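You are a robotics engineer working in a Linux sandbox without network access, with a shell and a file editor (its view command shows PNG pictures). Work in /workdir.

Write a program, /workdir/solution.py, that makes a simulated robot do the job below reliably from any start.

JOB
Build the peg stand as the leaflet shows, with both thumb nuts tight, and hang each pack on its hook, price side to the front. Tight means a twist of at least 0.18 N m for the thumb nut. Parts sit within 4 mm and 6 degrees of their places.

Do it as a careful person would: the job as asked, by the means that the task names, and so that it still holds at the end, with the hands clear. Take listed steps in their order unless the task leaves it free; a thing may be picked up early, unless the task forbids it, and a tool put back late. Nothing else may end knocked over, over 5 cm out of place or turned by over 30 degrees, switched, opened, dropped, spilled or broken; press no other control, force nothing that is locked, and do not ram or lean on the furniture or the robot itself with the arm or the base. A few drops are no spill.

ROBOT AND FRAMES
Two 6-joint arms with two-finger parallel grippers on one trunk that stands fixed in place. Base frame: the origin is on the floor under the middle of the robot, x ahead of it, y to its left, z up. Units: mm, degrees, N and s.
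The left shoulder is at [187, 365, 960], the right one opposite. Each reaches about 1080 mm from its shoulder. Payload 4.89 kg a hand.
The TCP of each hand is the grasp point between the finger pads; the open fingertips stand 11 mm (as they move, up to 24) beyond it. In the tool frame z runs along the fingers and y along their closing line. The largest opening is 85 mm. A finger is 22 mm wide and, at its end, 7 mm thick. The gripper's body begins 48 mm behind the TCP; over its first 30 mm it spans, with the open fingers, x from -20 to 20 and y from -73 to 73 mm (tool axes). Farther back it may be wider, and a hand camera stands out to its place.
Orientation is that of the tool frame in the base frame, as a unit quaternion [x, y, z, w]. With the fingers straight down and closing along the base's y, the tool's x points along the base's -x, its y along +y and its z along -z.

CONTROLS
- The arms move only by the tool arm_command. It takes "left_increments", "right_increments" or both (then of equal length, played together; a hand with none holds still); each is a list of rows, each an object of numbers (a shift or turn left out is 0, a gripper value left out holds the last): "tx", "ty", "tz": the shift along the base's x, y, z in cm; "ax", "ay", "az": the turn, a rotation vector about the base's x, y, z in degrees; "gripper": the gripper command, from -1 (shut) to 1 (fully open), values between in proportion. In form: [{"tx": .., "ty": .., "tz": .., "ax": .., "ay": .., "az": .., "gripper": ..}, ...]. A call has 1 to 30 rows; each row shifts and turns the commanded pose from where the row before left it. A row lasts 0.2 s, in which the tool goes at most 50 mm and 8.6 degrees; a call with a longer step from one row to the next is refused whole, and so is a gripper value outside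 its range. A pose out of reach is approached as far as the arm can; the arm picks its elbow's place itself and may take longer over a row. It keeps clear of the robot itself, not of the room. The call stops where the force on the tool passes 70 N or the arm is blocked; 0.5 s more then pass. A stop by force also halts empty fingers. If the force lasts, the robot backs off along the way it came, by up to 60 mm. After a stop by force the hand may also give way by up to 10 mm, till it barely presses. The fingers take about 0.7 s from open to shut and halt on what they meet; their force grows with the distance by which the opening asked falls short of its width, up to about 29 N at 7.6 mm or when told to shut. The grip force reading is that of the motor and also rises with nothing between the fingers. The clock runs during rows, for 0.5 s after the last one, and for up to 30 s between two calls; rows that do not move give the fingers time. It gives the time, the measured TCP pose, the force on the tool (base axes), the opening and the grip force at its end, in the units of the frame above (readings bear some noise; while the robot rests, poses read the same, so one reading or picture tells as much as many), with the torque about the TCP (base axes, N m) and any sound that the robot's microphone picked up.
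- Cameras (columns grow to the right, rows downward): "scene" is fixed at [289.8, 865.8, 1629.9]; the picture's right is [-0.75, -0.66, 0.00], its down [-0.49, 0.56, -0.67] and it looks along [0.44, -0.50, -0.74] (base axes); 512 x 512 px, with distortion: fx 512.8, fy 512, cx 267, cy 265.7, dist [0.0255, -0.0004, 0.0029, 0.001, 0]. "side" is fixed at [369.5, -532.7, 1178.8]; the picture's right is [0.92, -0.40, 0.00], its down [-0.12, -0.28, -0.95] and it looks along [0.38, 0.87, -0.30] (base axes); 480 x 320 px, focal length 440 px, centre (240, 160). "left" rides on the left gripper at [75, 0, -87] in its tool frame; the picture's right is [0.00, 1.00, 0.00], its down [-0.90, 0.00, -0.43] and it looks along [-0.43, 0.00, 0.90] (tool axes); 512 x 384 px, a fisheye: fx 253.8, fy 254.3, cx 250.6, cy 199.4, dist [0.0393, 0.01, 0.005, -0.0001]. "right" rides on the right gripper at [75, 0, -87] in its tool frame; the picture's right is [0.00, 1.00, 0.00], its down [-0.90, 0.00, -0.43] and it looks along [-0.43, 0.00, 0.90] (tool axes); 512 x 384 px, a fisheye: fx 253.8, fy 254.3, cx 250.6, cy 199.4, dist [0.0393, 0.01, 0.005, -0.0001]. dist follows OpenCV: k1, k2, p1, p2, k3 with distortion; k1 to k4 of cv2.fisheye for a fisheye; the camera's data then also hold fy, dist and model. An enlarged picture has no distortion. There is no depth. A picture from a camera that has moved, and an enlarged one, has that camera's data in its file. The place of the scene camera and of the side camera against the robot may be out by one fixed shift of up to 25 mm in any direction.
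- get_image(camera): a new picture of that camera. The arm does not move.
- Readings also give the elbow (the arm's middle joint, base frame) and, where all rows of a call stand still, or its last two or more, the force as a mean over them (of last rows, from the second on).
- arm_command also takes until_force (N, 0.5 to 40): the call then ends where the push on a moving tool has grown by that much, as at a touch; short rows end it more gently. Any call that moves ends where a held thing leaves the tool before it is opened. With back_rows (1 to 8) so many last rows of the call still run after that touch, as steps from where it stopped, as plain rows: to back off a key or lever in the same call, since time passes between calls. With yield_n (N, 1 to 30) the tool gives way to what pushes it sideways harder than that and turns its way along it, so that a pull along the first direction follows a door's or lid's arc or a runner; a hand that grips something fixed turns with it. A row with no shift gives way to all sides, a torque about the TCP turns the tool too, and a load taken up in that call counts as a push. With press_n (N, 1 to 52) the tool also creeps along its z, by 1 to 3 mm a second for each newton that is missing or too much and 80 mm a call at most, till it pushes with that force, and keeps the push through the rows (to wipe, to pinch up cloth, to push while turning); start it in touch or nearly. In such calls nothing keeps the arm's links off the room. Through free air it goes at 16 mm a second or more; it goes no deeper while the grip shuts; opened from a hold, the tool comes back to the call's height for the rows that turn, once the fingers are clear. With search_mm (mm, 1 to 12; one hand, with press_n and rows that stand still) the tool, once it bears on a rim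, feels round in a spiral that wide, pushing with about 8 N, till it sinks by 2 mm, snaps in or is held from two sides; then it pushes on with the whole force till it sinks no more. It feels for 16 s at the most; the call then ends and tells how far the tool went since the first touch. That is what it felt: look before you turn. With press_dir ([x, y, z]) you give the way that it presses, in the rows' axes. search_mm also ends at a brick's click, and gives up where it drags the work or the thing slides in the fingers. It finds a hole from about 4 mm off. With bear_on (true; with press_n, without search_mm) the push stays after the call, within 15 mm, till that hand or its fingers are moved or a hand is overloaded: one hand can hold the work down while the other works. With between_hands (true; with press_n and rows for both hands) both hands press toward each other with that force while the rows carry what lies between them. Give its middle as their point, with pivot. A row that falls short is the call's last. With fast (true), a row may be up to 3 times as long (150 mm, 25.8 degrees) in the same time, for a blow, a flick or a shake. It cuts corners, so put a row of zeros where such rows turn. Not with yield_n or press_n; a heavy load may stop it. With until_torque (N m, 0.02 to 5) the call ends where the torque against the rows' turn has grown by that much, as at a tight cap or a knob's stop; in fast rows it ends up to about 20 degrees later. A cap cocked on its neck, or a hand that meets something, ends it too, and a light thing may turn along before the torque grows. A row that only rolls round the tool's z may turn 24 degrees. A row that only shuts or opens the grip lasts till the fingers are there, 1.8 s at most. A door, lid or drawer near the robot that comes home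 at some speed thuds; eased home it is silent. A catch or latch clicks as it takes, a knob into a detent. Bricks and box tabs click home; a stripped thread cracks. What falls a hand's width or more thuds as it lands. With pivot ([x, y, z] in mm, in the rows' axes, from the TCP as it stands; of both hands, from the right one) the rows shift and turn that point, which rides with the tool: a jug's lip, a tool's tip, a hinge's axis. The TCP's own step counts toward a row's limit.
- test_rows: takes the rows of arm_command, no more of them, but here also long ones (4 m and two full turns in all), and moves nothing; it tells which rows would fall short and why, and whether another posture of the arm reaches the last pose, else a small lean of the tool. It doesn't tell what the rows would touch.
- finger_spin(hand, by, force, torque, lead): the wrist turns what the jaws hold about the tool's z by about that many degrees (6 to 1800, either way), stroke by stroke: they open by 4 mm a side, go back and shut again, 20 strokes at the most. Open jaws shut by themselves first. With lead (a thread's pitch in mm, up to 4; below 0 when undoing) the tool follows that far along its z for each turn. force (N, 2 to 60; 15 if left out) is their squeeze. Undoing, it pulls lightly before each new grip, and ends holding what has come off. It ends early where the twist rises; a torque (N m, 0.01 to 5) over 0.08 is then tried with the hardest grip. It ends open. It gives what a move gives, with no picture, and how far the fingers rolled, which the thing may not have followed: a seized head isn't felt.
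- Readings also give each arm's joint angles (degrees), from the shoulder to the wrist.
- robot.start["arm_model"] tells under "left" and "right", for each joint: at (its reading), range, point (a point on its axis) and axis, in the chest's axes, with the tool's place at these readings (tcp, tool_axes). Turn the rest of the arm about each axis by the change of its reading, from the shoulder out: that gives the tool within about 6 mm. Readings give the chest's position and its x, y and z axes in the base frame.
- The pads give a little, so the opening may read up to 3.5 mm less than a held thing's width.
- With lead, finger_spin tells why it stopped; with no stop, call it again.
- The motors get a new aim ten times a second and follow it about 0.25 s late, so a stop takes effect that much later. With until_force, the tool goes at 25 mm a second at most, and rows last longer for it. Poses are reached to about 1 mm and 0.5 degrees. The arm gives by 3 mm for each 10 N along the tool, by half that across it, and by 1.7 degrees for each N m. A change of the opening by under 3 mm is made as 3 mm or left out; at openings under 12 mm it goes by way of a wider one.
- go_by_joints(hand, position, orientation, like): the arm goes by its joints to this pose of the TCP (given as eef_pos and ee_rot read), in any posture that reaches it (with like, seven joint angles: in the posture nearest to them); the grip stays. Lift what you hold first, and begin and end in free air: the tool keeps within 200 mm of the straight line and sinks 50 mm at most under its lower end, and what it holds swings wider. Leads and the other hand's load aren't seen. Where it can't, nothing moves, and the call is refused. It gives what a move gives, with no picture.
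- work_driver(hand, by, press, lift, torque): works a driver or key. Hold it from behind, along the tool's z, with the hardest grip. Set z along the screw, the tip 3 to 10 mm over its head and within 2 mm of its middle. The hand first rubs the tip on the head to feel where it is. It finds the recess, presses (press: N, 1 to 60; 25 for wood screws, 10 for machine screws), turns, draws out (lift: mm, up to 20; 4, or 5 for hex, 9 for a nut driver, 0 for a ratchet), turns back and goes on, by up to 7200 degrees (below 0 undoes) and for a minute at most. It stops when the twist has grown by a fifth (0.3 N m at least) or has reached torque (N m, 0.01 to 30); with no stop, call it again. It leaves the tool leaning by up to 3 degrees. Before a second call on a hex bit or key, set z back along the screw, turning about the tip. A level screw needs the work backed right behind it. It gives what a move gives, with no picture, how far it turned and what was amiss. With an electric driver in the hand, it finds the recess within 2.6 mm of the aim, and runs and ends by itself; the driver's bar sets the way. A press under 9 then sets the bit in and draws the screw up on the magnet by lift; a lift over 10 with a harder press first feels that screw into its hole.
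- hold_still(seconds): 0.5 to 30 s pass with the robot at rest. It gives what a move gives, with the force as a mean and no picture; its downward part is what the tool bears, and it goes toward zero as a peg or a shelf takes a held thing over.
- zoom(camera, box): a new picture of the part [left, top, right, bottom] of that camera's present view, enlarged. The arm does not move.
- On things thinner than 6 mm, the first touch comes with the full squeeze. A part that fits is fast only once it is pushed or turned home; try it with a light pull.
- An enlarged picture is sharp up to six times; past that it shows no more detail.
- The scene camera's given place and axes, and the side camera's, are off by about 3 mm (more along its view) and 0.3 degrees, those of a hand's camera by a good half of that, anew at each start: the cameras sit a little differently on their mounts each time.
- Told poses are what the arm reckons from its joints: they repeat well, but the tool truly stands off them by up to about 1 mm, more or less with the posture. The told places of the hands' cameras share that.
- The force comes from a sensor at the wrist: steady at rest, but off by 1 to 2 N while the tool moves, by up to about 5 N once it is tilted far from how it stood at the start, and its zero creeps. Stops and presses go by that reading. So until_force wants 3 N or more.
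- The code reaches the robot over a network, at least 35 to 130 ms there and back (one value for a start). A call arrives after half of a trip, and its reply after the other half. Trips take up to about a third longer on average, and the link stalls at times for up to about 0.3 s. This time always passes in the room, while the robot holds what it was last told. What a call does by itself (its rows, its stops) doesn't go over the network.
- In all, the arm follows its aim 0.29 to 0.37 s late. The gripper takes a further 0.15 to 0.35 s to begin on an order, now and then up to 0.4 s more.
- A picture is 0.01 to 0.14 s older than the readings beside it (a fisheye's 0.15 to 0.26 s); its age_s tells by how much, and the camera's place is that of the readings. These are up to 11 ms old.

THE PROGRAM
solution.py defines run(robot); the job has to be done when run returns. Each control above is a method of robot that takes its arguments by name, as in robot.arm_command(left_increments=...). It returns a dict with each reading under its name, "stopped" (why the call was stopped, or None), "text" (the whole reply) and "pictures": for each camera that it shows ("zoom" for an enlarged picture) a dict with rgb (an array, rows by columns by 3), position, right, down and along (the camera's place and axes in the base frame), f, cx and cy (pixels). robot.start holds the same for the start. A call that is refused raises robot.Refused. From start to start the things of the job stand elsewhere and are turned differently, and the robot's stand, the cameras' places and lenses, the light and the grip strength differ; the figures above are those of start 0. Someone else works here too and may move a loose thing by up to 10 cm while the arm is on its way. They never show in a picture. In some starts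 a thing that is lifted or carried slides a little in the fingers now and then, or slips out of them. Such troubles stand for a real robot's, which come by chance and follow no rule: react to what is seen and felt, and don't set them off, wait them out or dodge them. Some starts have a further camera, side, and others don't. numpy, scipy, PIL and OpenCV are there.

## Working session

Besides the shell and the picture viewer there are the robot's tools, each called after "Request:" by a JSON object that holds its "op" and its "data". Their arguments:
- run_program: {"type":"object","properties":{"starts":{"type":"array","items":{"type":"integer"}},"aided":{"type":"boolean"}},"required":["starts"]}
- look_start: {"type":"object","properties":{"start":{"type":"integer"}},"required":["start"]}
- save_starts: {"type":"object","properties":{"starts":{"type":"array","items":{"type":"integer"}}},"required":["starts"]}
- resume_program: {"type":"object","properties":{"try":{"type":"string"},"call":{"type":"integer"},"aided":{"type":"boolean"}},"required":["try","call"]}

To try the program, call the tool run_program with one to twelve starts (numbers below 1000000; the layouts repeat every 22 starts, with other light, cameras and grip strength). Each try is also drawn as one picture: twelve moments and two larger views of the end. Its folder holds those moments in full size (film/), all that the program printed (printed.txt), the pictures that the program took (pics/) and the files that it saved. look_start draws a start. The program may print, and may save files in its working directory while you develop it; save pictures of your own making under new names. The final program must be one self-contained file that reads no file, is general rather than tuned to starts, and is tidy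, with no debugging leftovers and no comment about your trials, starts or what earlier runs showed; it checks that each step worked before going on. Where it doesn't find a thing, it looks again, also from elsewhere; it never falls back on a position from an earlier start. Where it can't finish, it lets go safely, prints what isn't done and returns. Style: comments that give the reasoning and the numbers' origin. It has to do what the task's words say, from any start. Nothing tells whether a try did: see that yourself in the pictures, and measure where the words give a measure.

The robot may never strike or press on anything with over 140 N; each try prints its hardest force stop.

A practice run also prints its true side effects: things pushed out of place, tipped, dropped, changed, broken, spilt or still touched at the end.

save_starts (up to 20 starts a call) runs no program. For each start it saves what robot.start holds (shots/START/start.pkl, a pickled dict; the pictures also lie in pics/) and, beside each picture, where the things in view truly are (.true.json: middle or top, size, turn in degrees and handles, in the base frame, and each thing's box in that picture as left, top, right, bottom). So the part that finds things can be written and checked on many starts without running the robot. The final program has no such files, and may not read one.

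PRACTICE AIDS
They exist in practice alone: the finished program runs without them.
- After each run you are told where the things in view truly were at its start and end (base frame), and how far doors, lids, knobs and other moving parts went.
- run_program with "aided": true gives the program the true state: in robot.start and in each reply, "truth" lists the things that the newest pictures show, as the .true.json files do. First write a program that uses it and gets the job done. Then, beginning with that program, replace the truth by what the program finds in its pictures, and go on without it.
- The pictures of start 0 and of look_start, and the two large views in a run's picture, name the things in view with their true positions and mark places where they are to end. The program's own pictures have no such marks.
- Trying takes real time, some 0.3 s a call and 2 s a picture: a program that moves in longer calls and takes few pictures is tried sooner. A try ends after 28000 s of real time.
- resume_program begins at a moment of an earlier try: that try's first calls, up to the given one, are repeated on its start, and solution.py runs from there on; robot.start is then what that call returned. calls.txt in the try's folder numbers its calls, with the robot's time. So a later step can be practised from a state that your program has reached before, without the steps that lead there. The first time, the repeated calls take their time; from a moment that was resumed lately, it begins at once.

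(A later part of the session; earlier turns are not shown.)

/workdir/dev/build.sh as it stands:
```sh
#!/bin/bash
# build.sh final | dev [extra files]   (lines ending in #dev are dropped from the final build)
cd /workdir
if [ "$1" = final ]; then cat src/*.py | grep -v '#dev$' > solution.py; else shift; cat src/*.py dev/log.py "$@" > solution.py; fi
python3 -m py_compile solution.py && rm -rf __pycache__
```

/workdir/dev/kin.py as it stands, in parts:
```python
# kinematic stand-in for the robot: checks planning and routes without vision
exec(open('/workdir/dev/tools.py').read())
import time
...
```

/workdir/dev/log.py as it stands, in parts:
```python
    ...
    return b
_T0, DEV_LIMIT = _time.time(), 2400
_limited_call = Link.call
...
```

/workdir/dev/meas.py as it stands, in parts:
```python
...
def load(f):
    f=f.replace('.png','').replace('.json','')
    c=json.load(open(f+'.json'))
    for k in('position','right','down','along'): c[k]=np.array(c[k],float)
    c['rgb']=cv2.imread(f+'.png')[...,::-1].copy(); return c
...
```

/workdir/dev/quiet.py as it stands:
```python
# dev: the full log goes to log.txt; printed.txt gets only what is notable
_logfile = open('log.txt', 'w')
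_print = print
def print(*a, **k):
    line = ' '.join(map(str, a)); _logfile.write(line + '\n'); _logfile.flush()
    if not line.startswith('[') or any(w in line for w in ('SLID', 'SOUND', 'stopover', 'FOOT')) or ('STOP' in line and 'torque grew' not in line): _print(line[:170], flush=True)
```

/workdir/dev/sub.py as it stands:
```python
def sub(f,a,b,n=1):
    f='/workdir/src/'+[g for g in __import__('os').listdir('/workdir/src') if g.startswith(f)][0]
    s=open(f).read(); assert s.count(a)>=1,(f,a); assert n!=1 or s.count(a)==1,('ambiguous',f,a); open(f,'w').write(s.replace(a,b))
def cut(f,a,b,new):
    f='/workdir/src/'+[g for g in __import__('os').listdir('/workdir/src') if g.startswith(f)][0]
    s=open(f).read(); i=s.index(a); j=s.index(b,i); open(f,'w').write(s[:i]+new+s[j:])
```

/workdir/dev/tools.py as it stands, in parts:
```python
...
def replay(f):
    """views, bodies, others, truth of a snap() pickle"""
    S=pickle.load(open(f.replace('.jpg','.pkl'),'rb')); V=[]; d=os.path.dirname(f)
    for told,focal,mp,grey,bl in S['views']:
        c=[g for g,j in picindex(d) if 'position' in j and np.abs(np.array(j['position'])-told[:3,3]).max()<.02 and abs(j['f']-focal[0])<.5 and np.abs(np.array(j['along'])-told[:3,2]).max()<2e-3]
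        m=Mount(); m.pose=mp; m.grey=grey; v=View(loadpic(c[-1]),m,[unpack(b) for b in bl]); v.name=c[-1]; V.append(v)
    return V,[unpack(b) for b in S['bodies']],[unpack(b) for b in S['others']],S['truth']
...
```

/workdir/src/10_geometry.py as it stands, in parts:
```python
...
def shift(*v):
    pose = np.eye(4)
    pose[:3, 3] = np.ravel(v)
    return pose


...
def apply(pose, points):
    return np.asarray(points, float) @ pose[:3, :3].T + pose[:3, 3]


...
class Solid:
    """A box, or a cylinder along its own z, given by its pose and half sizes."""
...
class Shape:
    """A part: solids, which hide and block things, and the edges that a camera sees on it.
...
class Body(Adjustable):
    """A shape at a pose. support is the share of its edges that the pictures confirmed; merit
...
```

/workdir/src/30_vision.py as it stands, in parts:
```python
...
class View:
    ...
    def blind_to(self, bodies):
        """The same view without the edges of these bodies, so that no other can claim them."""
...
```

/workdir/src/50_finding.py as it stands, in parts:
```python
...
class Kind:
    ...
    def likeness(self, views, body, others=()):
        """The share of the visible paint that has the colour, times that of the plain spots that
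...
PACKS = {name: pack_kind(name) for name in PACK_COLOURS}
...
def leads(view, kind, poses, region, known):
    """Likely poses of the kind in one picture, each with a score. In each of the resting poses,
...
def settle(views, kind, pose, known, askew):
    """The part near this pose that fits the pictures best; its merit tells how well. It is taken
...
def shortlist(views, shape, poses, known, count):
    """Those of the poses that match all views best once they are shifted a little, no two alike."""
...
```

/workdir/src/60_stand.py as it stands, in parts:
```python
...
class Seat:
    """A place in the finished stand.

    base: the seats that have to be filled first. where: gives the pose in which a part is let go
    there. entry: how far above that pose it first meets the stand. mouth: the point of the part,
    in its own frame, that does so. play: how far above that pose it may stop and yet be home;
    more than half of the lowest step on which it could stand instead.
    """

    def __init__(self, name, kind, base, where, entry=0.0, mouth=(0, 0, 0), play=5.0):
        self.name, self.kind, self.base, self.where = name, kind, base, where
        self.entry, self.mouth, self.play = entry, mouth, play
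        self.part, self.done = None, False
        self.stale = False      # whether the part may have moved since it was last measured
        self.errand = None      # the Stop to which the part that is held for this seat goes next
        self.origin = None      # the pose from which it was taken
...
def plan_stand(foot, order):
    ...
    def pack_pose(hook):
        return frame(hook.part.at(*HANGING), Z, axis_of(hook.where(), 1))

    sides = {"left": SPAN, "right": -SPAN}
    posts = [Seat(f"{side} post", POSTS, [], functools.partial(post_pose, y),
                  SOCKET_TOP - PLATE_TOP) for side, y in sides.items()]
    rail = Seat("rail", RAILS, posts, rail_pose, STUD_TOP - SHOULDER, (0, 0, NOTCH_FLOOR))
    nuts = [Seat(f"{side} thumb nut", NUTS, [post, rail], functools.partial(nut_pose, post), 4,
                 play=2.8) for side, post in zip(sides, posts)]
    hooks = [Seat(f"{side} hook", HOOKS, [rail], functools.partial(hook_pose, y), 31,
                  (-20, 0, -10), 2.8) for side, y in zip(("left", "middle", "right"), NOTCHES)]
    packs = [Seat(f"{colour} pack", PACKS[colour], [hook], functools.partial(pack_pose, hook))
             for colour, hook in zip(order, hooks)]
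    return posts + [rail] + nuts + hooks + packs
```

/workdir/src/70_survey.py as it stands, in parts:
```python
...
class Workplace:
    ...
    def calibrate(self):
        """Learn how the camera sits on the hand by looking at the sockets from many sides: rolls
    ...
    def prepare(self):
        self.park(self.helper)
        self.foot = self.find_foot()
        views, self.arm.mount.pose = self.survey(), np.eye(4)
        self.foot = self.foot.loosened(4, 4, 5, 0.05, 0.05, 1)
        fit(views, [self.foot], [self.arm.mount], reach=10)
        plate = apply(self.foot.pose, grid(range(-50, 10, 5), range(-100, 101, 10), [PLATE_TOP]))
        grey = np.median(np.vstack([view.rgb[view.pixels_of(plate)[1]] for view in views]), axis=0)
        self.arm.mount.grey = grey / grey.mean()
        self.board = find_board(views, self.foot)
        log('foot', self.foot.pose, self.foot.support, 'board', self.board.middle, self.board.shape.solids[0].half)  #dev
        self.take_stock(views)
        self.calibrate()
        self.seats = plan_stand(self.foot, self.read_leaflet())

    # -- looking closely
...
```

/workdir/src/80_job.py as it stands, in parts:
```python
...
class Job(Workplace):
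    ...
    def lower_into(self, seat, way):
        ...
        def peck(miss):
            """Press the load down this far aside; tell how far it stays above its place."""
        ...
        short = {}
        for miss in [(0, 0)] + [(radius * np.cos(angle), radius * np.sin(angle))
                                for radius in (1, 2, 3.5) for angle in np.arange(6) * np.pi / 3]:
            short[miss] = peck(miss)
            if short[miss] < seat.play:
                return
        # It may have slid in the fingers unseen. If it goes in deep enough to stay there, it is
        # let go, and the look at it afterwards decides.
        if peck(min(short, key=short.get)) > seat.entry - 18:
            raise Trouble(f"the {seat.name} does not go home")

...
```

```bash
cd /workdir && python3 - <<'E'
exec(open('dev/sub.py').read())
sub('60','''play: how far above that pose it may stop and yet be home;
    more than half of the lowest step on which it could stand instead.
''','''play: how far above that pose it may stop and yet be home.
    That reads about 1.5 mm high, and a nut or a hook that misses stands only 4 mm higher.
''')
sub('60',"play=2.8)","play=3.3)")
sub('60',"(-20, 0, -10), 2.8)","(-20, 0, -10), 3.3)")
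sub('80','''        if peck(min(short, key=short.get)) > seat.entry - 18:
''','''        rim = max(seat.entry, *short.values())
        if rim - peck(min(short, key=short.get)) < min(18, seat.entry - 1.5):
''')
E
OMP_NUM_THREADS=1 python3 -m cProfile -o /tmp/p.prof dev/kin.py 6,9 4 5; python3 -c "
import pstats; p=pstats.Stats('/tmp/p.prof'); p.sort_stats('cumtime').print_stats(32)" | cut -c1-150 | tail -38
```

```text
0 green pack rest 2 [780 208] z [ 0.7 -0.7  0. ] ok g82/111 h0 4s
1 middle hook rest 1 [752 396] z [1.  0.1 0. ] ok stopg46/143 stopg36/127 g0/24 h0 59s
2 green pack rest 4 [823 -33] z [-0.5  0.9  0. ] ok g4/95 h0 3s
3 middle hook rest 0 [804 683] z [-0.  -0.1  1. ] ok g0/24 h0 3s
   Ordered by: cumulative time
   List reduced from 2386 to 32 due to restriction <32>

   ncalls  tottime  percall  cumtime  percall filename:lineno(function)
    379/1    0.010    0.000   71.293   71.293 {built-in method builtins.exec}
        1    0.002    0.002   71.293   71.293 dev/kin.py:1(<module>)
        4    0.000    0.000   69.142   17.286 dev/kin.py:57(attempt_seat)
        4    0.000    0.000   69.142   17.286 src:2070(fill)
        6    0.003    0.001   58.494    9.749 src:1929(take)
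54202/51267    0.048    0.000   58.459    0.001 {built-in method builtins.all}
        6    0.001    0.000   56.683    9.447 src:1860(plan)
      446    0.078    0.000   56.552    0.127 src:1891(leg)
      525    0.001    0.000   55.258    0.105 {built-in method builtins.next}
      628    0.026    0.000   55.255    0.088 src:1896(<genexpr>)
     2972    0.122    0.000   55.250    0.019 src:1878(spin_at)
    21690    0.035    0.000   55.219    0.003 src:1897(<genexpr>)
       15    0.002    0.000   53.122    3.541 src:1899(options)
50681/20996    0.047    0.000   53.015    0.003 {built-in method builtins.min}
      520    0.003    0.000   53.002    0.102 src:1908(<genexpr>)
      845    0.057    0.000   52.604    0.062 src:921(room_at)
      868    0.447    0.001   40.238    0.046 src:911(gaps)
    36631    7.450    0.000   39.099    0.001 src:260(gap)
   368438   20.264    0.000   20.264    0.000 {method 'reduce' of 'numpy.ufunc' objects}
    15740    1.227    0.000   20.038    0.001 src:706(solve)
      904    0.010    0.000   16.655    0.018 src:824(path)
     1561    0.377    0.000   16.643    0.011 src:799(line)
    35502    0.097    0.000   16.384    0.000 src:266(<genexpr>)
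    25196    2.909    0.000   16.109    0.001 src:102(depth)
       48    0.002    0.000   11.533    0.240 src:1536(travel)
       48    0.006    0.000   11.434    0.238 src:941(travel)
    49765    3.619    0.000   11.384    0.000 src:695(forward)
   345616    2.042    0.000    7.131    0.000 src:34(turn)
   431151    6.839    0.000    7.004    0.000 src:57(apply)
    41992    2.270    0.000    6.900    0.000 src:69(rotation_between)
       62    0.029    0.000    6.694    0.108 src:929(passes)
```

```bash
cd /workdir && ls -la --time-style=full-iso runs/032_start55/*.pkl | awk '{print substr($7,1,8), $9}' | sed 's/runs.032_start55.//' | sed -n 52,100p | tr '\n' ' '; grep -A14 "middle hook: a move" runs/032_start55/log.txt | cut -c1-260
```

```text
18:40:15 o0364_hover.pkl 18:41:32 o0376_inspect.pkl 18:41:48 o0378_hover.pkl 18:42:07 o0385_helper.pkl 18:42:10 o0387_hand.pkl 18:42:16 o0390_hand.pkl 18:42:36 o0399_check.pkl 18:43:01 o0403_inspect.pkl 18:43:11 o0405_hover.pkl 18:43:28 o0412_helper.pkl 18:43:32 o0414_hand.pkl 18:43:37 o0417_hand.pkl 18:44:01 o0426_check.pkl 18:44:08 o0430_check.pkl 18:44:17 o0434_inspect.pkl 18:44:22 o0436_hover.pkl 18:44:41 o0443_helper.pkl 18:44:45 o0445_hand.pkl 18:44:50 o0448_hand.pkl 18:45:00 o0452_hand.pkl 18:45:15 o0460_check.pkl 18:45:23 o0464_inspect.pkl 18:45:27 o0466_hover.pkl 18:45:45 o0473_helper.pkl 18:45:48 o0475_hand.pkl 18:45:53 o0478_hand.pkl 18:46:03 o0482_hand.pkl 18:46:19 o0490_check.pkl 18:46:27 o0494_inspect.pkl 18:46:30 o0496_hover.pkl 18:46:46 o0503_helper.pkl 18:46:49 o0505_hand.pkl 18:46:53 o0508_hand.pkl 18:47:03 o0512_hand.pkl 18:47:19 o0520_check.pkl 18:24:32 state0051.pkl 18:25:24 state0079.pkl 18:26:11 state0106.pkl 18:27:01 state0134.pkl 18:29:59 state0202.pkl 18:33:34 state0278.pkl 18:34:42 state0309.pkl 18:35:11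 state0322.pkl 18:42:36 state0399.pkl 18:44:01 state0426.pkl 18:45:15 state0460.pkl 18:46:19 state0490.pkl 18:47:19 state0520.pkl middle hook: a move stopped in row 5 (left hand): the held thing left the tool; the commanded pose is now the measured one
[321 739s] recover [ 842.9  593.3 1031.9]r[-127.3  126.9    1.3] 0.00 True [([861, 745, 781], -90.0, 1), ([824, 672, 755], 169.0, 90), ([826, 445, 943], -90.0, 2)]
[322 740s] checkpoint
[340 762s] stock orange pack  [856.8  66.8 808.4] m0.80 s0.81 t2/0 err[ 1.8 -1.2  3.4];
[340 762s] stock green pack  [857.  -20.7 807.7] m0.82 s0.86 t2/0 err[ 2.  -1.7  2.7];
[340 762s] stock blue pack  [856.3 153.8 809.4] m0.73 s0.77 t2/0 err[ 1.3 -1.2  4.4]; [836.6 -75.  796.7] m0.32 s0.35 t2/0 err[-18.4 -56.   -8.3];
[340 762s] stock hook STRAY [823.7 671.9 758.4] m0.61 s0.62 t90/90 err[-0.3 -0.1  3.4]; [865.6 744.8 782.7] m0.52 s0.53 t1/1 err[ 4.6 -0.2  1.7]; [899.5 588.2 798.9] m0.31 s0.36 t12/90 err[ 75.5 -83.8  43.9]; [849.8 -37.2 758. ] m0.28 s0.34 t162/2 err[  23.8 -
[344 798s]    settle rail [0.59, 0.49]
[344 798s] check rail True [   0.7    0.3    0.7    0.7    0.1 -179.9] [860.5 369.6 943.2] m0.59 s0.69 t0/0 err[ 0.5 -0.4  1.2]
[348 808s]    settle hook [0.47]
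[348 808s]    settle hook [0.44, 0.52]
[348 808s]    settle hook [0.48, 0.44]
[348 808s]    settle hook [0.19, 0.2]
[348 808s]    settle hook [0.18, 0.23]
[348 808s]    settle hook [0.16, 0.31]
```

```bash
cd /workdir && sed -i 's/^DROP_CHANCE = .*/DROP_CHANCE = {POST: 0, RAIL: 0, NUT: 0.2, HOOK: 0.7, PACK: 0.7}/' dev/inject.py && sed -i 's/DEV_LIMIT = _time.time(), 2400/DEV_LIMIT = _time.time(), 4500/' dev/log.py && sed -i "s/if not line.startswith('\[') or any(w in line for w in ('SLID', 'SOUND', 'stopover', 'FOOT')) or ('STOP' in line and 'torque grew' not in line): _print(line\[:170\], flush=True)/if not line.startswith('[') or any(w in line for w in ('SLID', 'ROUGH', 'FOOT')): _print(line[:90], flush=True)/" dev/quiet.py && tail -1 dev/quiet.py && dev/build.sh dev dev/quiet.py dev/inject.py
```

```text
    if not line.startswith('[') or any(w in line for w in ('SLID', 'ROUGH', 'FOOT')): _print(line[:90], flush=True)
```

Request:
{"op": "run_program", "data": {"starts": [46,47,48,51], "aided": true}}

```text
start 46: the program ran to its end; ended at 1791 s after 678 calls; force stops 0; side effects: none; picture: runs/033_start46/film.png
truly, at the start (base frame, mm): stand post middle [710.0, 700.0, 854.0], turned -90.0 degrees; stand post middle [710.0, 610.0, 854.0], turned -90.0 degrees; notched rail middle [731.0, 362.0, 761.0], turned 92.0 degrees; display hook middle [861.0, 745.0, 781.0], turned -90.0 degrees; tea infuser pack middle [855.0, 68.0, 805.0], turned -90.0 degrees; display hook middle [861.0, 670.0, 781.0], turned -90.0 degrees; bottle stopper pack middle [855.0, -19.0, 805.0], turned -90.0 degrees; display hook middle [861.0, 595.0, 781.0], turned -90.0 degrees; oil pourer pack middle [855.0, 155.0, 805.0], turned -90.0 degrees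; thumb nut middle [715.0, 130.0, 758.0], turned -90.0 degrees; thumb nut middle [710.0, 64.0, 758.0], turned 40.0 degrees; tea towel middle [773.0, -147.0, 780.0], its own corners [[745.0, -114.0, 745.0], [868.0, -192.0, 745.0], [837.0, -108.0, 745.0], [672.0, -121.0, 745.0]], 17% lying open; brown work board middle [795.0, 370.0, 764.0], turned -90.0 degrees; stand foot middle [823.0, 370.0, 769.0], turned -90.0 degrees; blue towel tub middle [790.0, -165.0, 767.0], turned -90.0 degrees
truly, at the end (base frame, mm): stand post middle [860.0, 240.0, 860.0], turned -91.0 degrees; stand post middle [860.0, 500.0, 860.0], turned -92.0 degrees; notched rail middle [860.0, 370.0, 942.0], turned 90.0 degrees; display hook middle [826.0, 370.0, 943.0], turned -90.0 degrees; tea infuser pack middle [825.0, 445.0, 886.0], turned -90.0 degrees; display hook middle [826.0, 445.0, 943.0], turned -90.0 degrees; bottle stopper pack middle [827.0, 369.0, 886.0], turned -90.0 degrees; display hook middle [827.0, 294.0, 943.0], turned -90.0 degrees; oil pourer pack middle [827.0, 294.0, 886.0], turned -90.0 degrees; thumb nut middle [860.0, 500.0, 964.0], turned -116.0 degrees; thumb nut middle [860.0, 241.0, 964.0], turned 19.0 degrees
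INJECTED drop at [ 856.  446. 1041.]
left hook: a move stopped: the held thing left the tool
INJECTED drop at [ 825.  580. 1040.]
middle hook: a move stopped: the held thing left the tool
[450 1197s] in hand SLID [ 0.3 -0.3  0.5] 0.40 [ 1.8 -0.4 -4. ] 0.48 [ 825.2  296.2 1003.7
INJECTED drop at [716. 341. 960.]
orange pack: a move stopped: the held thing left the tool
INJECTED drop at [855. 137. 907.]
blue pack: a move stopped: the held thing left the tool
The stand is built and the packs are hung.

start 47: the program ran to its end; ended at 1525 s after 596 calls; force stops 0; side effects: none; picture: runs/033_start47/film.png
truly, at the start (base frame, mm): stand post middle [710.0, 700.0, 854.0], turned -90.0 degrees; stand post middle [710.0, 610.0, 854.0], turned -90.0 degrees; notched rail middle [671.0, 371.0, 761.0], turned -116.0 degrees; display hook middle [861.0, 745.0, 781.0], turned -90.0 degrees; tea infuser pack middle [855.0, 68.0, 805.0], turned -90.0 degrees; display hook middle [861.0, 670.0, 781.0], turned -90.0 degrees; bottle stopper pack middle [855.0, -19.0, 805.0], turned -90.0 degrees; display hook middle [861.0, 595.0, 781.0], turned -90.0 degrees; oil pourer pack middle [855.0, 155.0, 805.0], turned -90.0 degrees; thumb nut middle [715.0, 130.0, 758.0], turned -90.0 degrees; thumb nut middle [715.0, 45.0, 758.0], turned -90.0 degrees; tea towel middle [773.0, -147.0, 780.0], its own corners [[745.0, -114.0, 745.0], [868.0, -192.0, 745.0], [837.0, -108.0, 745.0], [672.0, -121.0, 745.0]], 17% lying open; brown work board middle [795.0, 370.0, 764.0], turned -90.0 degrees; blue towel tub middle [790.0, -165.0, 767.0], turned -90.0 degrees; stand foot middle [823.0, 370.0, 769.0], turned -90.0 degrees
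truly, at the end (base frame, mm): stand post middle [860.0, 240.0, 860.0], turned -92.0 degrees; stand post middle [860.0, 500.0, 860.0], turned -92.0 degrees; notched rail middle [860.0, 370.0, 942.0], turned 90.0 degrees; display hook middle [827.0, 295.0, 943.0], turned -90.0 degrees; tea infuser pack middle [825.0, 445.0, 886.0], turned -90.0 degrees; display hook middle [827.0, 369.0, 943.0], turned -90.0 degrees; bottle stopper pack middle [826.0, 369.0, 886.0], turned -90.0 degrees; display hook middle [827.0, 445.0, 943.0], turned -90.0 degrees; oil pourer pack middle [827.0, 295.0, 886.0], turned -90.0 degrees; thumb nut middle [860.0, 500.0, 964.0], turned -115.0 degrees; thumb nut middle [860.0, 240.0, 964.0], turned -114.0 degrees
INJECTED drop at [ 856.  443. 1039.]
left hook: a move stopped: the held thing left the tool
INJECTED drop at [890. 669. 851.]
middle hook: a move stopped: the held thing left the tool
INJECTED drop at [ 855.  294. 1040.]
right hook: a move stopped: the held thing left the tool
The stand is built and the packs are hung.

start 48: the program ran to its end; ended at 2090 s after 799 calls; force stops 0; side effects: none; picture: runs/033_start48/film.png
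truly, at the start (base frame, mm): stand post middle [710.0, 700.0, 854.0], turned -90.0 degrees; stand post middle [710.0, 610.0, 854.0], turned -90.0 degrees; notched rail middle [685.0, 370.0, 761.0], turned -90.0 degrees; display hook middle [861.0, 745.0, 781.0], turned -90.0 degrees; tea infuser pack middle [855.0, 68.0, 805.0], turned -90.0 degrees; display hook middle [861.0, 670.0, 781.0], turned -90.0 degrees; bottle stopper pack middle [855.0, -19.0, 805.0], turned -90.0 degrees; display hook middle [861.0, 595.0, 781.0], turned -90.0 degrees; oil pourer pack middle [855.0, 155.0, 805.0], turned -90.0 degrees; thumb nut middle [715.0, 130.0, 758.0], turned -90.0 degrees; thumb nut middle [715.0, 45.0, 758.0], turned -90.0 degrees; brown work board middle [795.0, 370.0, 764.0], turned -90.0 degrees; stand foot middle [823.0, 370.0, 769.0], turned -90.0 degrees; tea towel middle [773.0, -147.0, 780.0], its own corners [[745.0, -114.0, 745.0], [868.0, -192.0, 745.0], [837.0, -108.0, 745.0], [672.0, -121.0, 745.0]], 17% lying open; blue towel tub middle [790.0, -165.0, 767.0], turned -90.0 degrees
truly, at the end (base frame, mm): stand post middle [860.0, 240.0, 860.0], turned -92.0 degrees; stand post middle [860.0, 500.0, 860.0], turned -92.0 degrees; notched rail middle [860.0, 370.0, 942.0], turned 90.0 degrees; display hook middle [826.0, 295.0, 943.0], turned -90.0 degrees; tea infuser pack middle [826.0, 444.0, 886.0], turned -90.0 degrees; display hook middle [826.0, 370.0, 943.0], turned -90.0 degrees; bottle stopper pack middle [827.0, 370.0, 886.0], turned -90.0 degrees; display hook middle [826.0, 444.0, 943.0], turned -90.0 degrees; oil pourer pack middle [825.0, 295.0, 886.0], turned -90.0 degrees; thumb nut middle [860.0, 500.0, 964.0], turned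 -104.0 degrees; thumb nut middle [860.0, 240.0, 964.0], turned -103.0 degrees
INJECTED drop at [ 855.  445. 1040.]
left hook: a move stopped: the held thing left the tool
right hook: a move stopped in row 11 (left hand): the held thing left the tool; the comman
INJECTED drop at [739. 437. 961.]
orange pack: a move stopped: the held thing left the tool
INJECTED drop at [759. 395. 962.]
green pack: a move stopped: the held thing left the tool
green pack: no green pack is to be seen
INJECTED drop at [758. 274. 962.]
blue pack: a move stopped: the held thing left the tool
The stand is built and the packs are hung.

start 51: the program ran to its end; ended at 2131 s after 763 calls; force stops 0; side effects: none; picture: runs/033_start51/film.png
truly, at the start (base frame, mm): stand post middle [710.0, 700.0, 854.0], turned -90.0 degrees; stand post middle [710.0, 610.0, 854.0], turned -90.0 degrees; notched rail middle [726.0, 434.0, 761.0], turned 90.0 degrees; display hook middle [861.0, 745.0, 781.0], turned -90.0 degrees; tea infuser pack middle [855.0, 68.0, 805.0], turned -90.0 degrees; display hook middle [861.0, 670.0, 781.0], turned -90.0 degrees; bottle stopper pack middle [855.0, -19.0, 805.0], turned -90.0 degrees; display hook middle [861.0, 595.0, 781.0], turned -90.0 degrees; oil pourer pack middle [855.0, 155.0, 805.0], turned -90.0 degrees; thumb nut middle [715.0, 130.0, 758.0], turned -90.0 degrees; thumb nut middle [715.0, 45.0, 758.0], turned -90.0 degrees; tea towel middle [773.0, -147.0, 780.0], its own corners [[745.0, -114.0, 745.0], [868.0, -192.0, 745.0], [837.0, -108.0, 745.0], [672.0, -121.0, 745.0]], 17% lying open; blue towel tub middle [790.0, -165.0, 767.0], turned -90.0 degrees
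truly, at the end (base frame, mm): stand post middle [860.0, 240.0, 860.0], turned -92.0 degrees; stand post middle [860.0, 500.0, 860.0], turned -92.0 degrees; notched rail middle [860.0, 370.0, 942.0], turned 90.0 degrees; display hook middle [826.0, 295.0, 943.0], turned -90.0 degrees; tea infuser pack middle [826.0, 444.0, 886.0], turned -90.0 degrees; display hook middle [826.0, 370.0, 943.0], turned -90.0 degrees; bottle stopper pack middle [826.0, 370.0, 886.0], turned -90.0 degrees; display hook middle [826.0, 444.0, 943.0], turned -90.0 degrees; oil pourer pack middle [827.0, 295.0, 886.0], turned -90.0 degrees; thumb nut middle [860.0, 500.0, 964.0], turned -115.0 degrees; thumb nut middle [860.0, 240.0, 964.0], turned -113.0 degrees
INJECTED drop at [ 814.  483. 1042.]
middle hook: a move stopped: the held thing left the tool
INJECTED drop at [ 826.  540. 1042.]
right hook: a move stopped: the held thing left the tool
INJECTED drop at [855.  87. 916.]
orange pack: a move stopped: the held thing left the tool
INJECTED drop at [756. 203. 963.]
green pack: a move stopped: the held thing left the tool
INJECTED drop at [854. 136. 927.]
blue pack: a move stopped: the held thing left the tool
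The stand is built and the packs are hung.
```

```bash
cd /workdir; grep -v settle runs/033_start48/log.txt | sed -n '/green pack: a move/,/check green/p' | cut -c1-210; echo; grep -v settle runs/033_start46/log.txt | sed -n '/^\[44[0-9] /,/check right hook/p' | cut -c1-200; grep -h "peck" runs/033_*/log.txt | awk '{printf "%s ", $(NF-3)=="" ? $0 : $6} END {print ""}'; grep -c "peck" runs/033_*/log.txt
```

```text
green pack: a move stopped: the held thing left the tool
[574 1479s] recover [759.1 395.3 962.2]r[ 121.9 -122.1   11.1] 0.00 True [([826, 444, 886], -90.0, 1), ([814, 367, 766], -88.0, 90), ([855, 155, 805], -90.0, 0)]
[575 1480s] checkpoint
[593 1501s] stock green pack STRAY
[593 1501s] stock blue pack  [855.1 154.3 809.2] m0.74 s0.79 t1/0 err[ 0.1 -0.7  4.2]; [665.5 -71.2 803.6] m0.33 s0.41 t1/0 err[-189.5 -226.2   -1.4]; [824.1 -69.6 811.3] m0.28 s0.31 t1/0 err[ -30.9 -224.6    6
[597 1521s] check middle hook True [ 0.2 -0.2  1.1 -0.1 -0.5 -0.2] [826.2 369.4 944.4] m0.67 s0.76 t1/2 err[ 0.2 -0.6  1.4]
[615 1542s] stock green pack STRAY
[615 1542s] stock blue pack  [855.4 154.5 809.3] m0.76 s0.80 t2/0 err[ 0.4 -0.5  4.3];
green pack: no green pack is to be seen
[616 1559s] recover [ 774.4  109.6 1109.3]r[ 54.  171.7  -0.4] 84.80 False [([826, 444, 886], -90.0, 1), ([814, 367, 766], -88.0, 90), ([855, 155, 805], -90.0, 0)]
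[616 1559s] checkpoint
[634 1579s] stock green pack STRAY [783.4 359.4 891.8] m0.26 s0.43 t176/1 err[-42.6 -84.6   5.8]; [814.5 373.9 859.4] m0.25 s0.44 t175/1 err[-11.5 -70.1 -26.6];
[634 1579s] stock blue pack  [855.1 154.5 808.9] m0.75 s0.79 t2/0 err[ 0.1 -0.5  3.9]; [818.7 -61.7 808.3] m0.27 s0.30 t3/0 err[ -36.3 -216.7    3.3];
[638 1601s] check middle hook True [ 0.2 -0.4  0.9 -0.1 -0.6 -0.2] [826.2 369.3 944.2] m0.65 s0.73 t1/2 err[ 0.2 -0.7  1.2]
[642 1609s] examined green pack [813.  367.2 766.8] m0.72 s0.72 t90/90 err[-1.   0.2  0.8]
[646 1647s] examined green pack [813.5 366.8 766.5] m0.77 s0.80 t90/90 err[-0.5 -0.2  0.5]
[646 1647s] plan stopover 72 160.09 102.50 [740.6 329.7 760.4]r[ 0. 90. -0.] 
[648 1678s] hover 0.88 [813.1 366.9 766.9] m0.00 s0.83 t90/90 err[-0.9 -0.1  0.9]
[651 1685s] gripped 40.00 [778.5 365.7 793.7]r[ -2.2 139.8   1. ]
[660 1705s] examined green pack [696.9 330.3 761.2] m0.76 s0.78 t90/90 err[-0.1 -0.7  1.2]
[660 1705s] plan  82 102.40 0 [826.1 369.3 930.1]r[0. 0. 0.] 
[662 1738s] hover 0.80 [696.7 330.3 761.4] m0.00 s0.79 t89/90 err[-0.3 -0.7  1.4]
[665 1744s] gripped 40.00 [686.8 330.3 788. ]r[   0.1 -170.5   -0.2]
[669 1756s] helper [ 609.8  150.1 1152.5]r[-48.5 117.7  25.4] [-3.5  0.9 -1.9]r[-0.2  0.1 -0.2] [0.7, 0.48, 0.7, 0.7, 0.61, 0.68, 0.73, 0.68, 0.74, 0.49]
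[671 1756s] in hand  [-1.9  3.4  0.9] 0.72 [-1.9  3.4  0.9] 0.73 [762.  367.8 896.1] m0.00 s0.72 t1/1 err[-1.  -0.2  1.1]
[674 1759s] in hand  [-0.2  0.1 -0.1] 0.72 [-0.2  0.1 -0.1] 0.72 [771.6 369.  895. ] m0.00 s0.72 t0/0 err[-1.4 -0.   1. ]
[678 1767s] in hand  [ 0.  -0.4  0.2] 0.68 [ 0.1 -0.3  0.1] 0.69 [825.5 369.1 888.9] m0.00 s0.68 t0/0 err[-1.5 -0.9  0.9]
[686 1785s] check green pack True [ 0.4  0.1  0.8  0.   0.  -0.1] [826.5 369.4 886.9] m0.65 s0.68 t0/0 err[-0.5 -0.6  0.9]

[441 1178s] hover 0.36 [719.1 443.9 763.4] m0.00 s0.47 t8/8 err[ 0.1 -0.1 -0.6]
[444 1185s] gripped 11.60 [749.6 439.7 788.9]r[-124.5 -127.   -19.7]
[448 1197s] helper [ 721.6   79.1 1151.4]r[-74.9 106.4  38.7] [ 2.   0.9 -6.1]r[ 0.   0.1 -0.2] [0.76, 0.57, 0.74, 0.65, 0.6, 0.7, 0.61, 0.78]
[450 1197s] in hand SLID [ 0.3 -0.3  0.5] 0.40 [ 1.8 -0.4 -4. ] 0.48 [ 825.2  296.2 1003.7] m0.00 s0.48 t4/1 err[ 0.2  1.2 -0.3]
[453 1201s] in hand  [-0.3  0.2 -0.1] 0.50 [0.3 0.9 0.6] 0.50 [826.6 294.8 983.1] m0.00 s0.50 t0/4 err[-0.4  1.8  0.1]
[455 1208s] peck [0. 0.] 2.21 [1.9 1.2 0.9]
[462 1225s] check right hook True [-1.3 -1.5  0.9 -0.3 -0.6 -0.2] [826.8 294.1 943.2] m0.61 s0.69 t1/2 err[-0.2  0.1  0.2]
1.15 0.93 0.33 2.32 2.37 1.62 1.65 2.21 1.65 1.37 0.93 1.88 1.24 1.24 1.05 1.78 0.77 1.61 0.58 2.02 0.96 0.90 1.18 0.78 1.02 0.41 0.61 1.73 0.78 1.79 1.17 1.76 
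runs/033_start46/log.txt:8
runs/033_start47/log.txt:8
runs/033_start48/log.txt:8
runs/033_start51/log.txt:8
```

```bash
cd /workdir && python3 - <<'E'
import cv2, numpy as np
im=cv2.imread('runs/033_start48/o0593_survey.jpg'); w=512
cv2.imwrite('v/a.png',np.vstack([im[:,:3*w],im[:,3*w:6*w]]))
E
cat > dev/t28.py <<'E'
exec(open('dev/tools.py').read())
V,B,O,T=replay(sys.argv[1]); st=pickle.load(open(sys.argv[2],'rb')); kind=PACKS['green']
pose,mid,half=st['board']; board=Body(Shape([Solid(shift(mid),half)],spacing=400),pose)
views=[v.blind_to(B) for v in V]
L=sorted((l for v in views for l in leads(v,kind,kind.rests,board,B)),key=lambda l:-l[0]); print(len(L))
for s,p in L[:12]: print(round(s,2),apply(p,kind.shape.middle),p[2,:3])
tried=shortlist(views,kind.shape,[p for _,p in L[:700]],B,17)
for p in tried:
    b=settle(views,kind,p,B,True); print(apply(p,kind.shape.middle),'->',b.middle,b.pose[2,:3],round(b.support,2),round(kind.likeness(views,b,B),2),round(b.merit,2))
E
OMP_NUM_THREADS=2 python3 dev/t28.py runs/033_start48/o0593_survey.pkl runs/033_start48/state0575.pkl
```

```text
0
```

View /workdir/v/a.png

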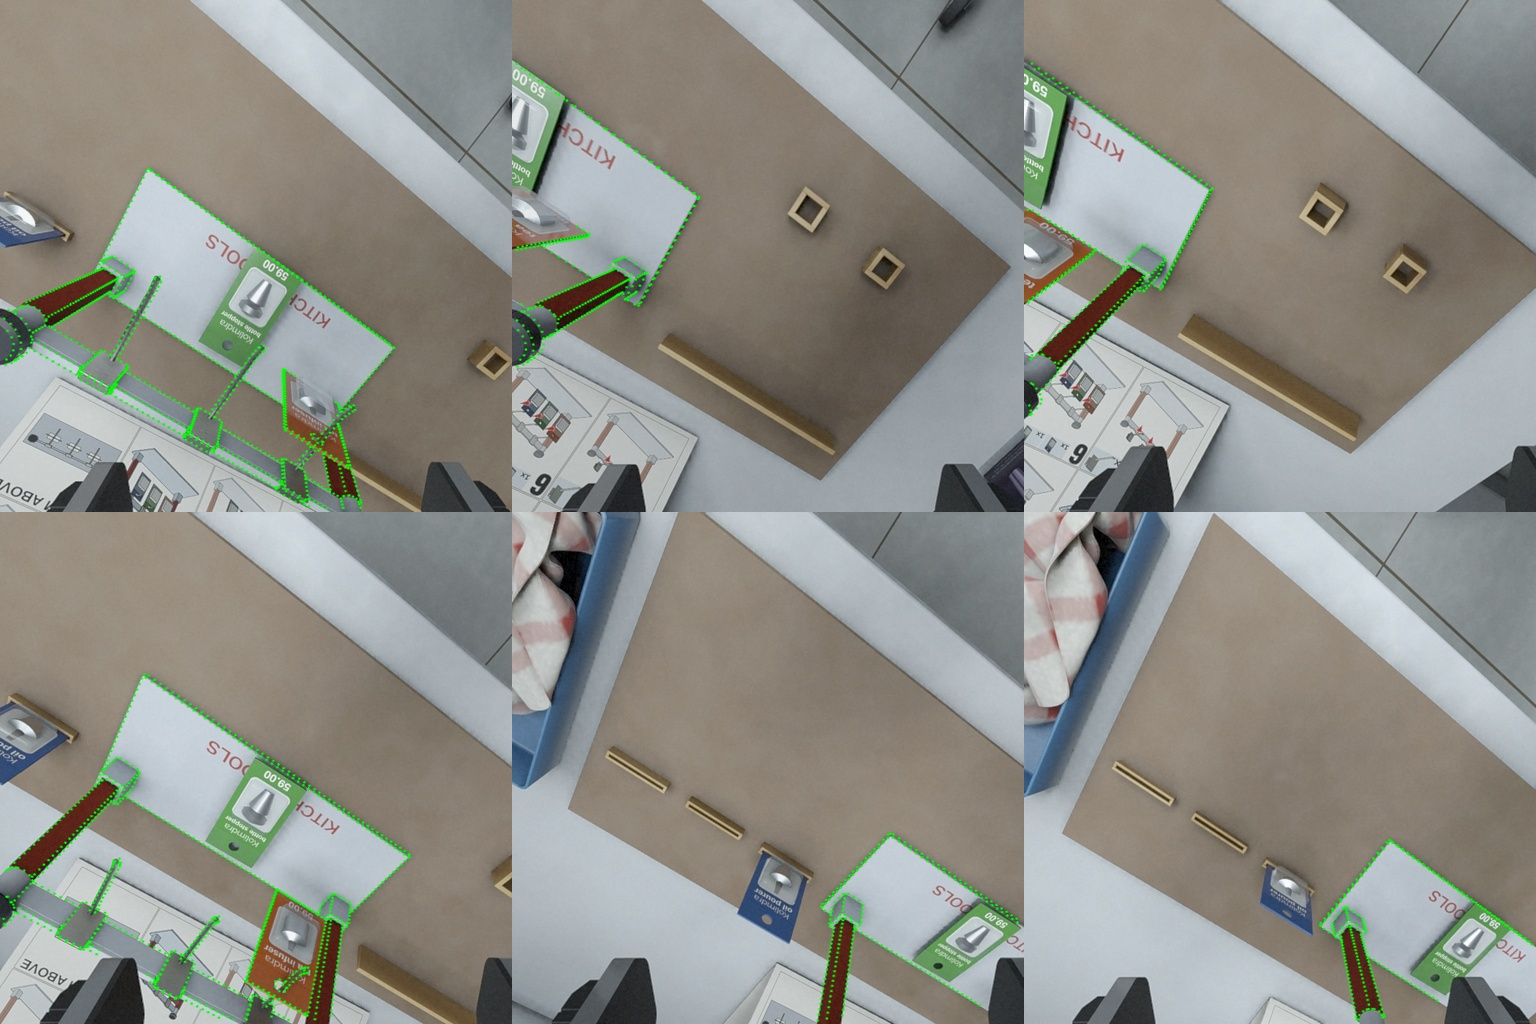

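```bash
cd /workdir && grep "foot \[\|calibrated" runs/033_start48/log.txt | cut -c1-120; python3 - <<'E'
exec(open('dev/sub.py').read())
sub('70','''        self.calibrate()
        self.seats''','''        self.calibrate()
        self.board.pose = self.foot.pose
        self.seats''')
E
sed -i "s/spacing=400),pose)/spacing=400),st['foot'])/" dev/t28.py; OMP_NUM_THREADS=2 python3 dev/t28.py runs/033_start48/o0593_survey.pkl runs/033_start48/state0575.pkl | tail -18 | head -6
```

```text
[22 27s] foot [860.2 370.5 748.3]r[0. 0. 0.] 0.78 board [795.3 370.5 873.3] [155. 430. 125.]
[48 100s] calibrated 13 [859.6 369.6 749.4]r[ 0.  0. -0.] 0.67 [-1.6 -0.7 -3.9]r[-0.1  0.1  0.1]
0.31 [801.71 379.72 782.91] [-0.78 -0.54  0.31]
[814.48 368.27 765.1 ] -> [812.75 367.02 768.64] [-1.   -0.02 -0.01] 0.79 1.0 0.78
[808.73 366.68 768.72] -> [813.26 367.69 761.07] [-0.99 -0.04  0.15] 0.49 0.93 0.4
[811.03 368.58 767.43] -> [812.75 367.02 768.64] [-1.   -0.02 -0.01] 0.79 1.0 0.78
[809.94 366.74 766.49] -> [813.24 367.73 761.21] [-0.99 -0.05  0.14] 0.49 0.94 0.41
[817.37 368.73 760.43] -> [812.76 367.01 768.63] [-1.   -0.02 -0.01] 0.79 1.0 0.78
```

```bash
cd /workdir && python3 - <<'E'
import pickle,glob
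for n in range(12):
    s=pickle.load(open(f'shots/{n}/start.pkl','rb')); m=s['arm_model']['left']
    print(n,s['chest position'],m['point'][0],m['point'][1],s['left_eef_pos'],s['right_eef_pos'],list(s['pictures']))
E
ls runs/033_start47/film start0/pics; cat start0/pics/000_side.json | head -c 900
```

```text
0 [0.1, 0.0, 960.1] [60.0, 420.0, 0.0] [186.7, 365.2, 0.0] [330.8, 708.5, 1090.0] [554.9, -84.1, 1023.0] ['scene', 'right', 'left', 'side']
1 [0.2, 0.1, 960.1] [60.0, 420.0, 0.0] [130.9, 301.6, 0.0] [547.3, 555.7, 1042.9] [557.9, -53.8, 1083.4] ['scene', 'right', 'left', 'side']
2 [0.2, -0.0, 960.1] [60.0, 420.0, 0.0] [184.4, 360.3, 0.0] [347.4, 709.7, 1088.5] [555.8, -72.1, 1098.4] ['scene', 'right', 'left', 'side']
3 [0.1, -0.2, 960.0] [60.0, 420.0, 0.0] [121.4, 296.4, 0.0] [501.9, 489.7, 1019.3] [560.4, -2.1, 1091.6] ['scene', 'right', 'left', 'side']
4 [0.1, -0.0, 960.0] [60.0, 420.0, 0.0] [183.0, 357.4, 0.0] [360.3, 715.0, 1056.6] [559.5, -29.9, 1057.9] ['scene', 'right', 'left', 'side']
5 [0.1, -0.3, 960.0] [60.0, 420.0, 0.0] [185.4, 362.4, 0.0] [338.9, 705.9, 1012.6] [557.3, -56.5, 1009.9] ['scene', 'right', 'left', 'side']
6 [-0.0, -0.0, 960.0] [60.0, 420.0, 0.0] [115.7, 293.7, 0.0] [580.3, 503.0, 1050.9] [559.5, -28.9, 1082.5] ['scene', 'right', 'left', 'side']
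7 [-0.1, -0.1, 960.0] [60.0, 420.0, 0.0] [184.4, 360.2, 0.0] [351.0, 714.3, 1037.0] [553.5, -87.1, 1033.8] ['scene', 'right', 'left', 'side']
8 [0.1, 0.1, 960.1] [60.0, 420.0, 0.0] [183.7, 358.8, 0.0] [356.7, 717.4, 1029.9] [550.6, -106.5, 1026.6] ['scene', 'right', 'left', 'side']
9 [0.1, -0.1, 959.9] [60.0, 420.0, 0.0] [184.0, 359.4, 0.0] [353.1, 714.9, 1017.0] [557.6, -52.4, 1037.6] ['scene', 'right', 'left', 'side']
10 [-0.0, 0.1, 960.0] [60.0, 420.0, 0.0] [187.2, 366.5, 0.0] [329.1, 713.8, 1024.7] [560.4, -8.0, 1086.1] ['scene', 'right', 'left', 'side']
11 [0.2, -0.0, 960.1] [60.0, 420.0, 0.0] [186.1, 363.9, 0.0] [332.7, 703.4, 1075.3] [554.6, -79.5, 1108.8] ['scene', 'right', 'left', 'side']
runs/033_start47/film:
00_0s.png
01_69s.png
02_115s.png
03_163s.png
04_235s.png
05_339s.png
06_433s.png
07_611s.png
08_884s.png
09_1104s.png
10_1310s.png
11_1525s.png

start0/pics:
000_left.json
000_left.png
000_right.json
000_right.png
000_scene.json
000_scene.png
000_side.json
000_side.png
{"position": [369.5, -532.7, 1178.8], "right": [0.9167, -0.3997, 0.0], "down": [-0.12, -0.2753, -0.9538], "along": [0.3812, 0.8744, -0.3003], "f": 439.6, "cx": 240.0, "cy": 160.0, "age_s": 0.046}
```

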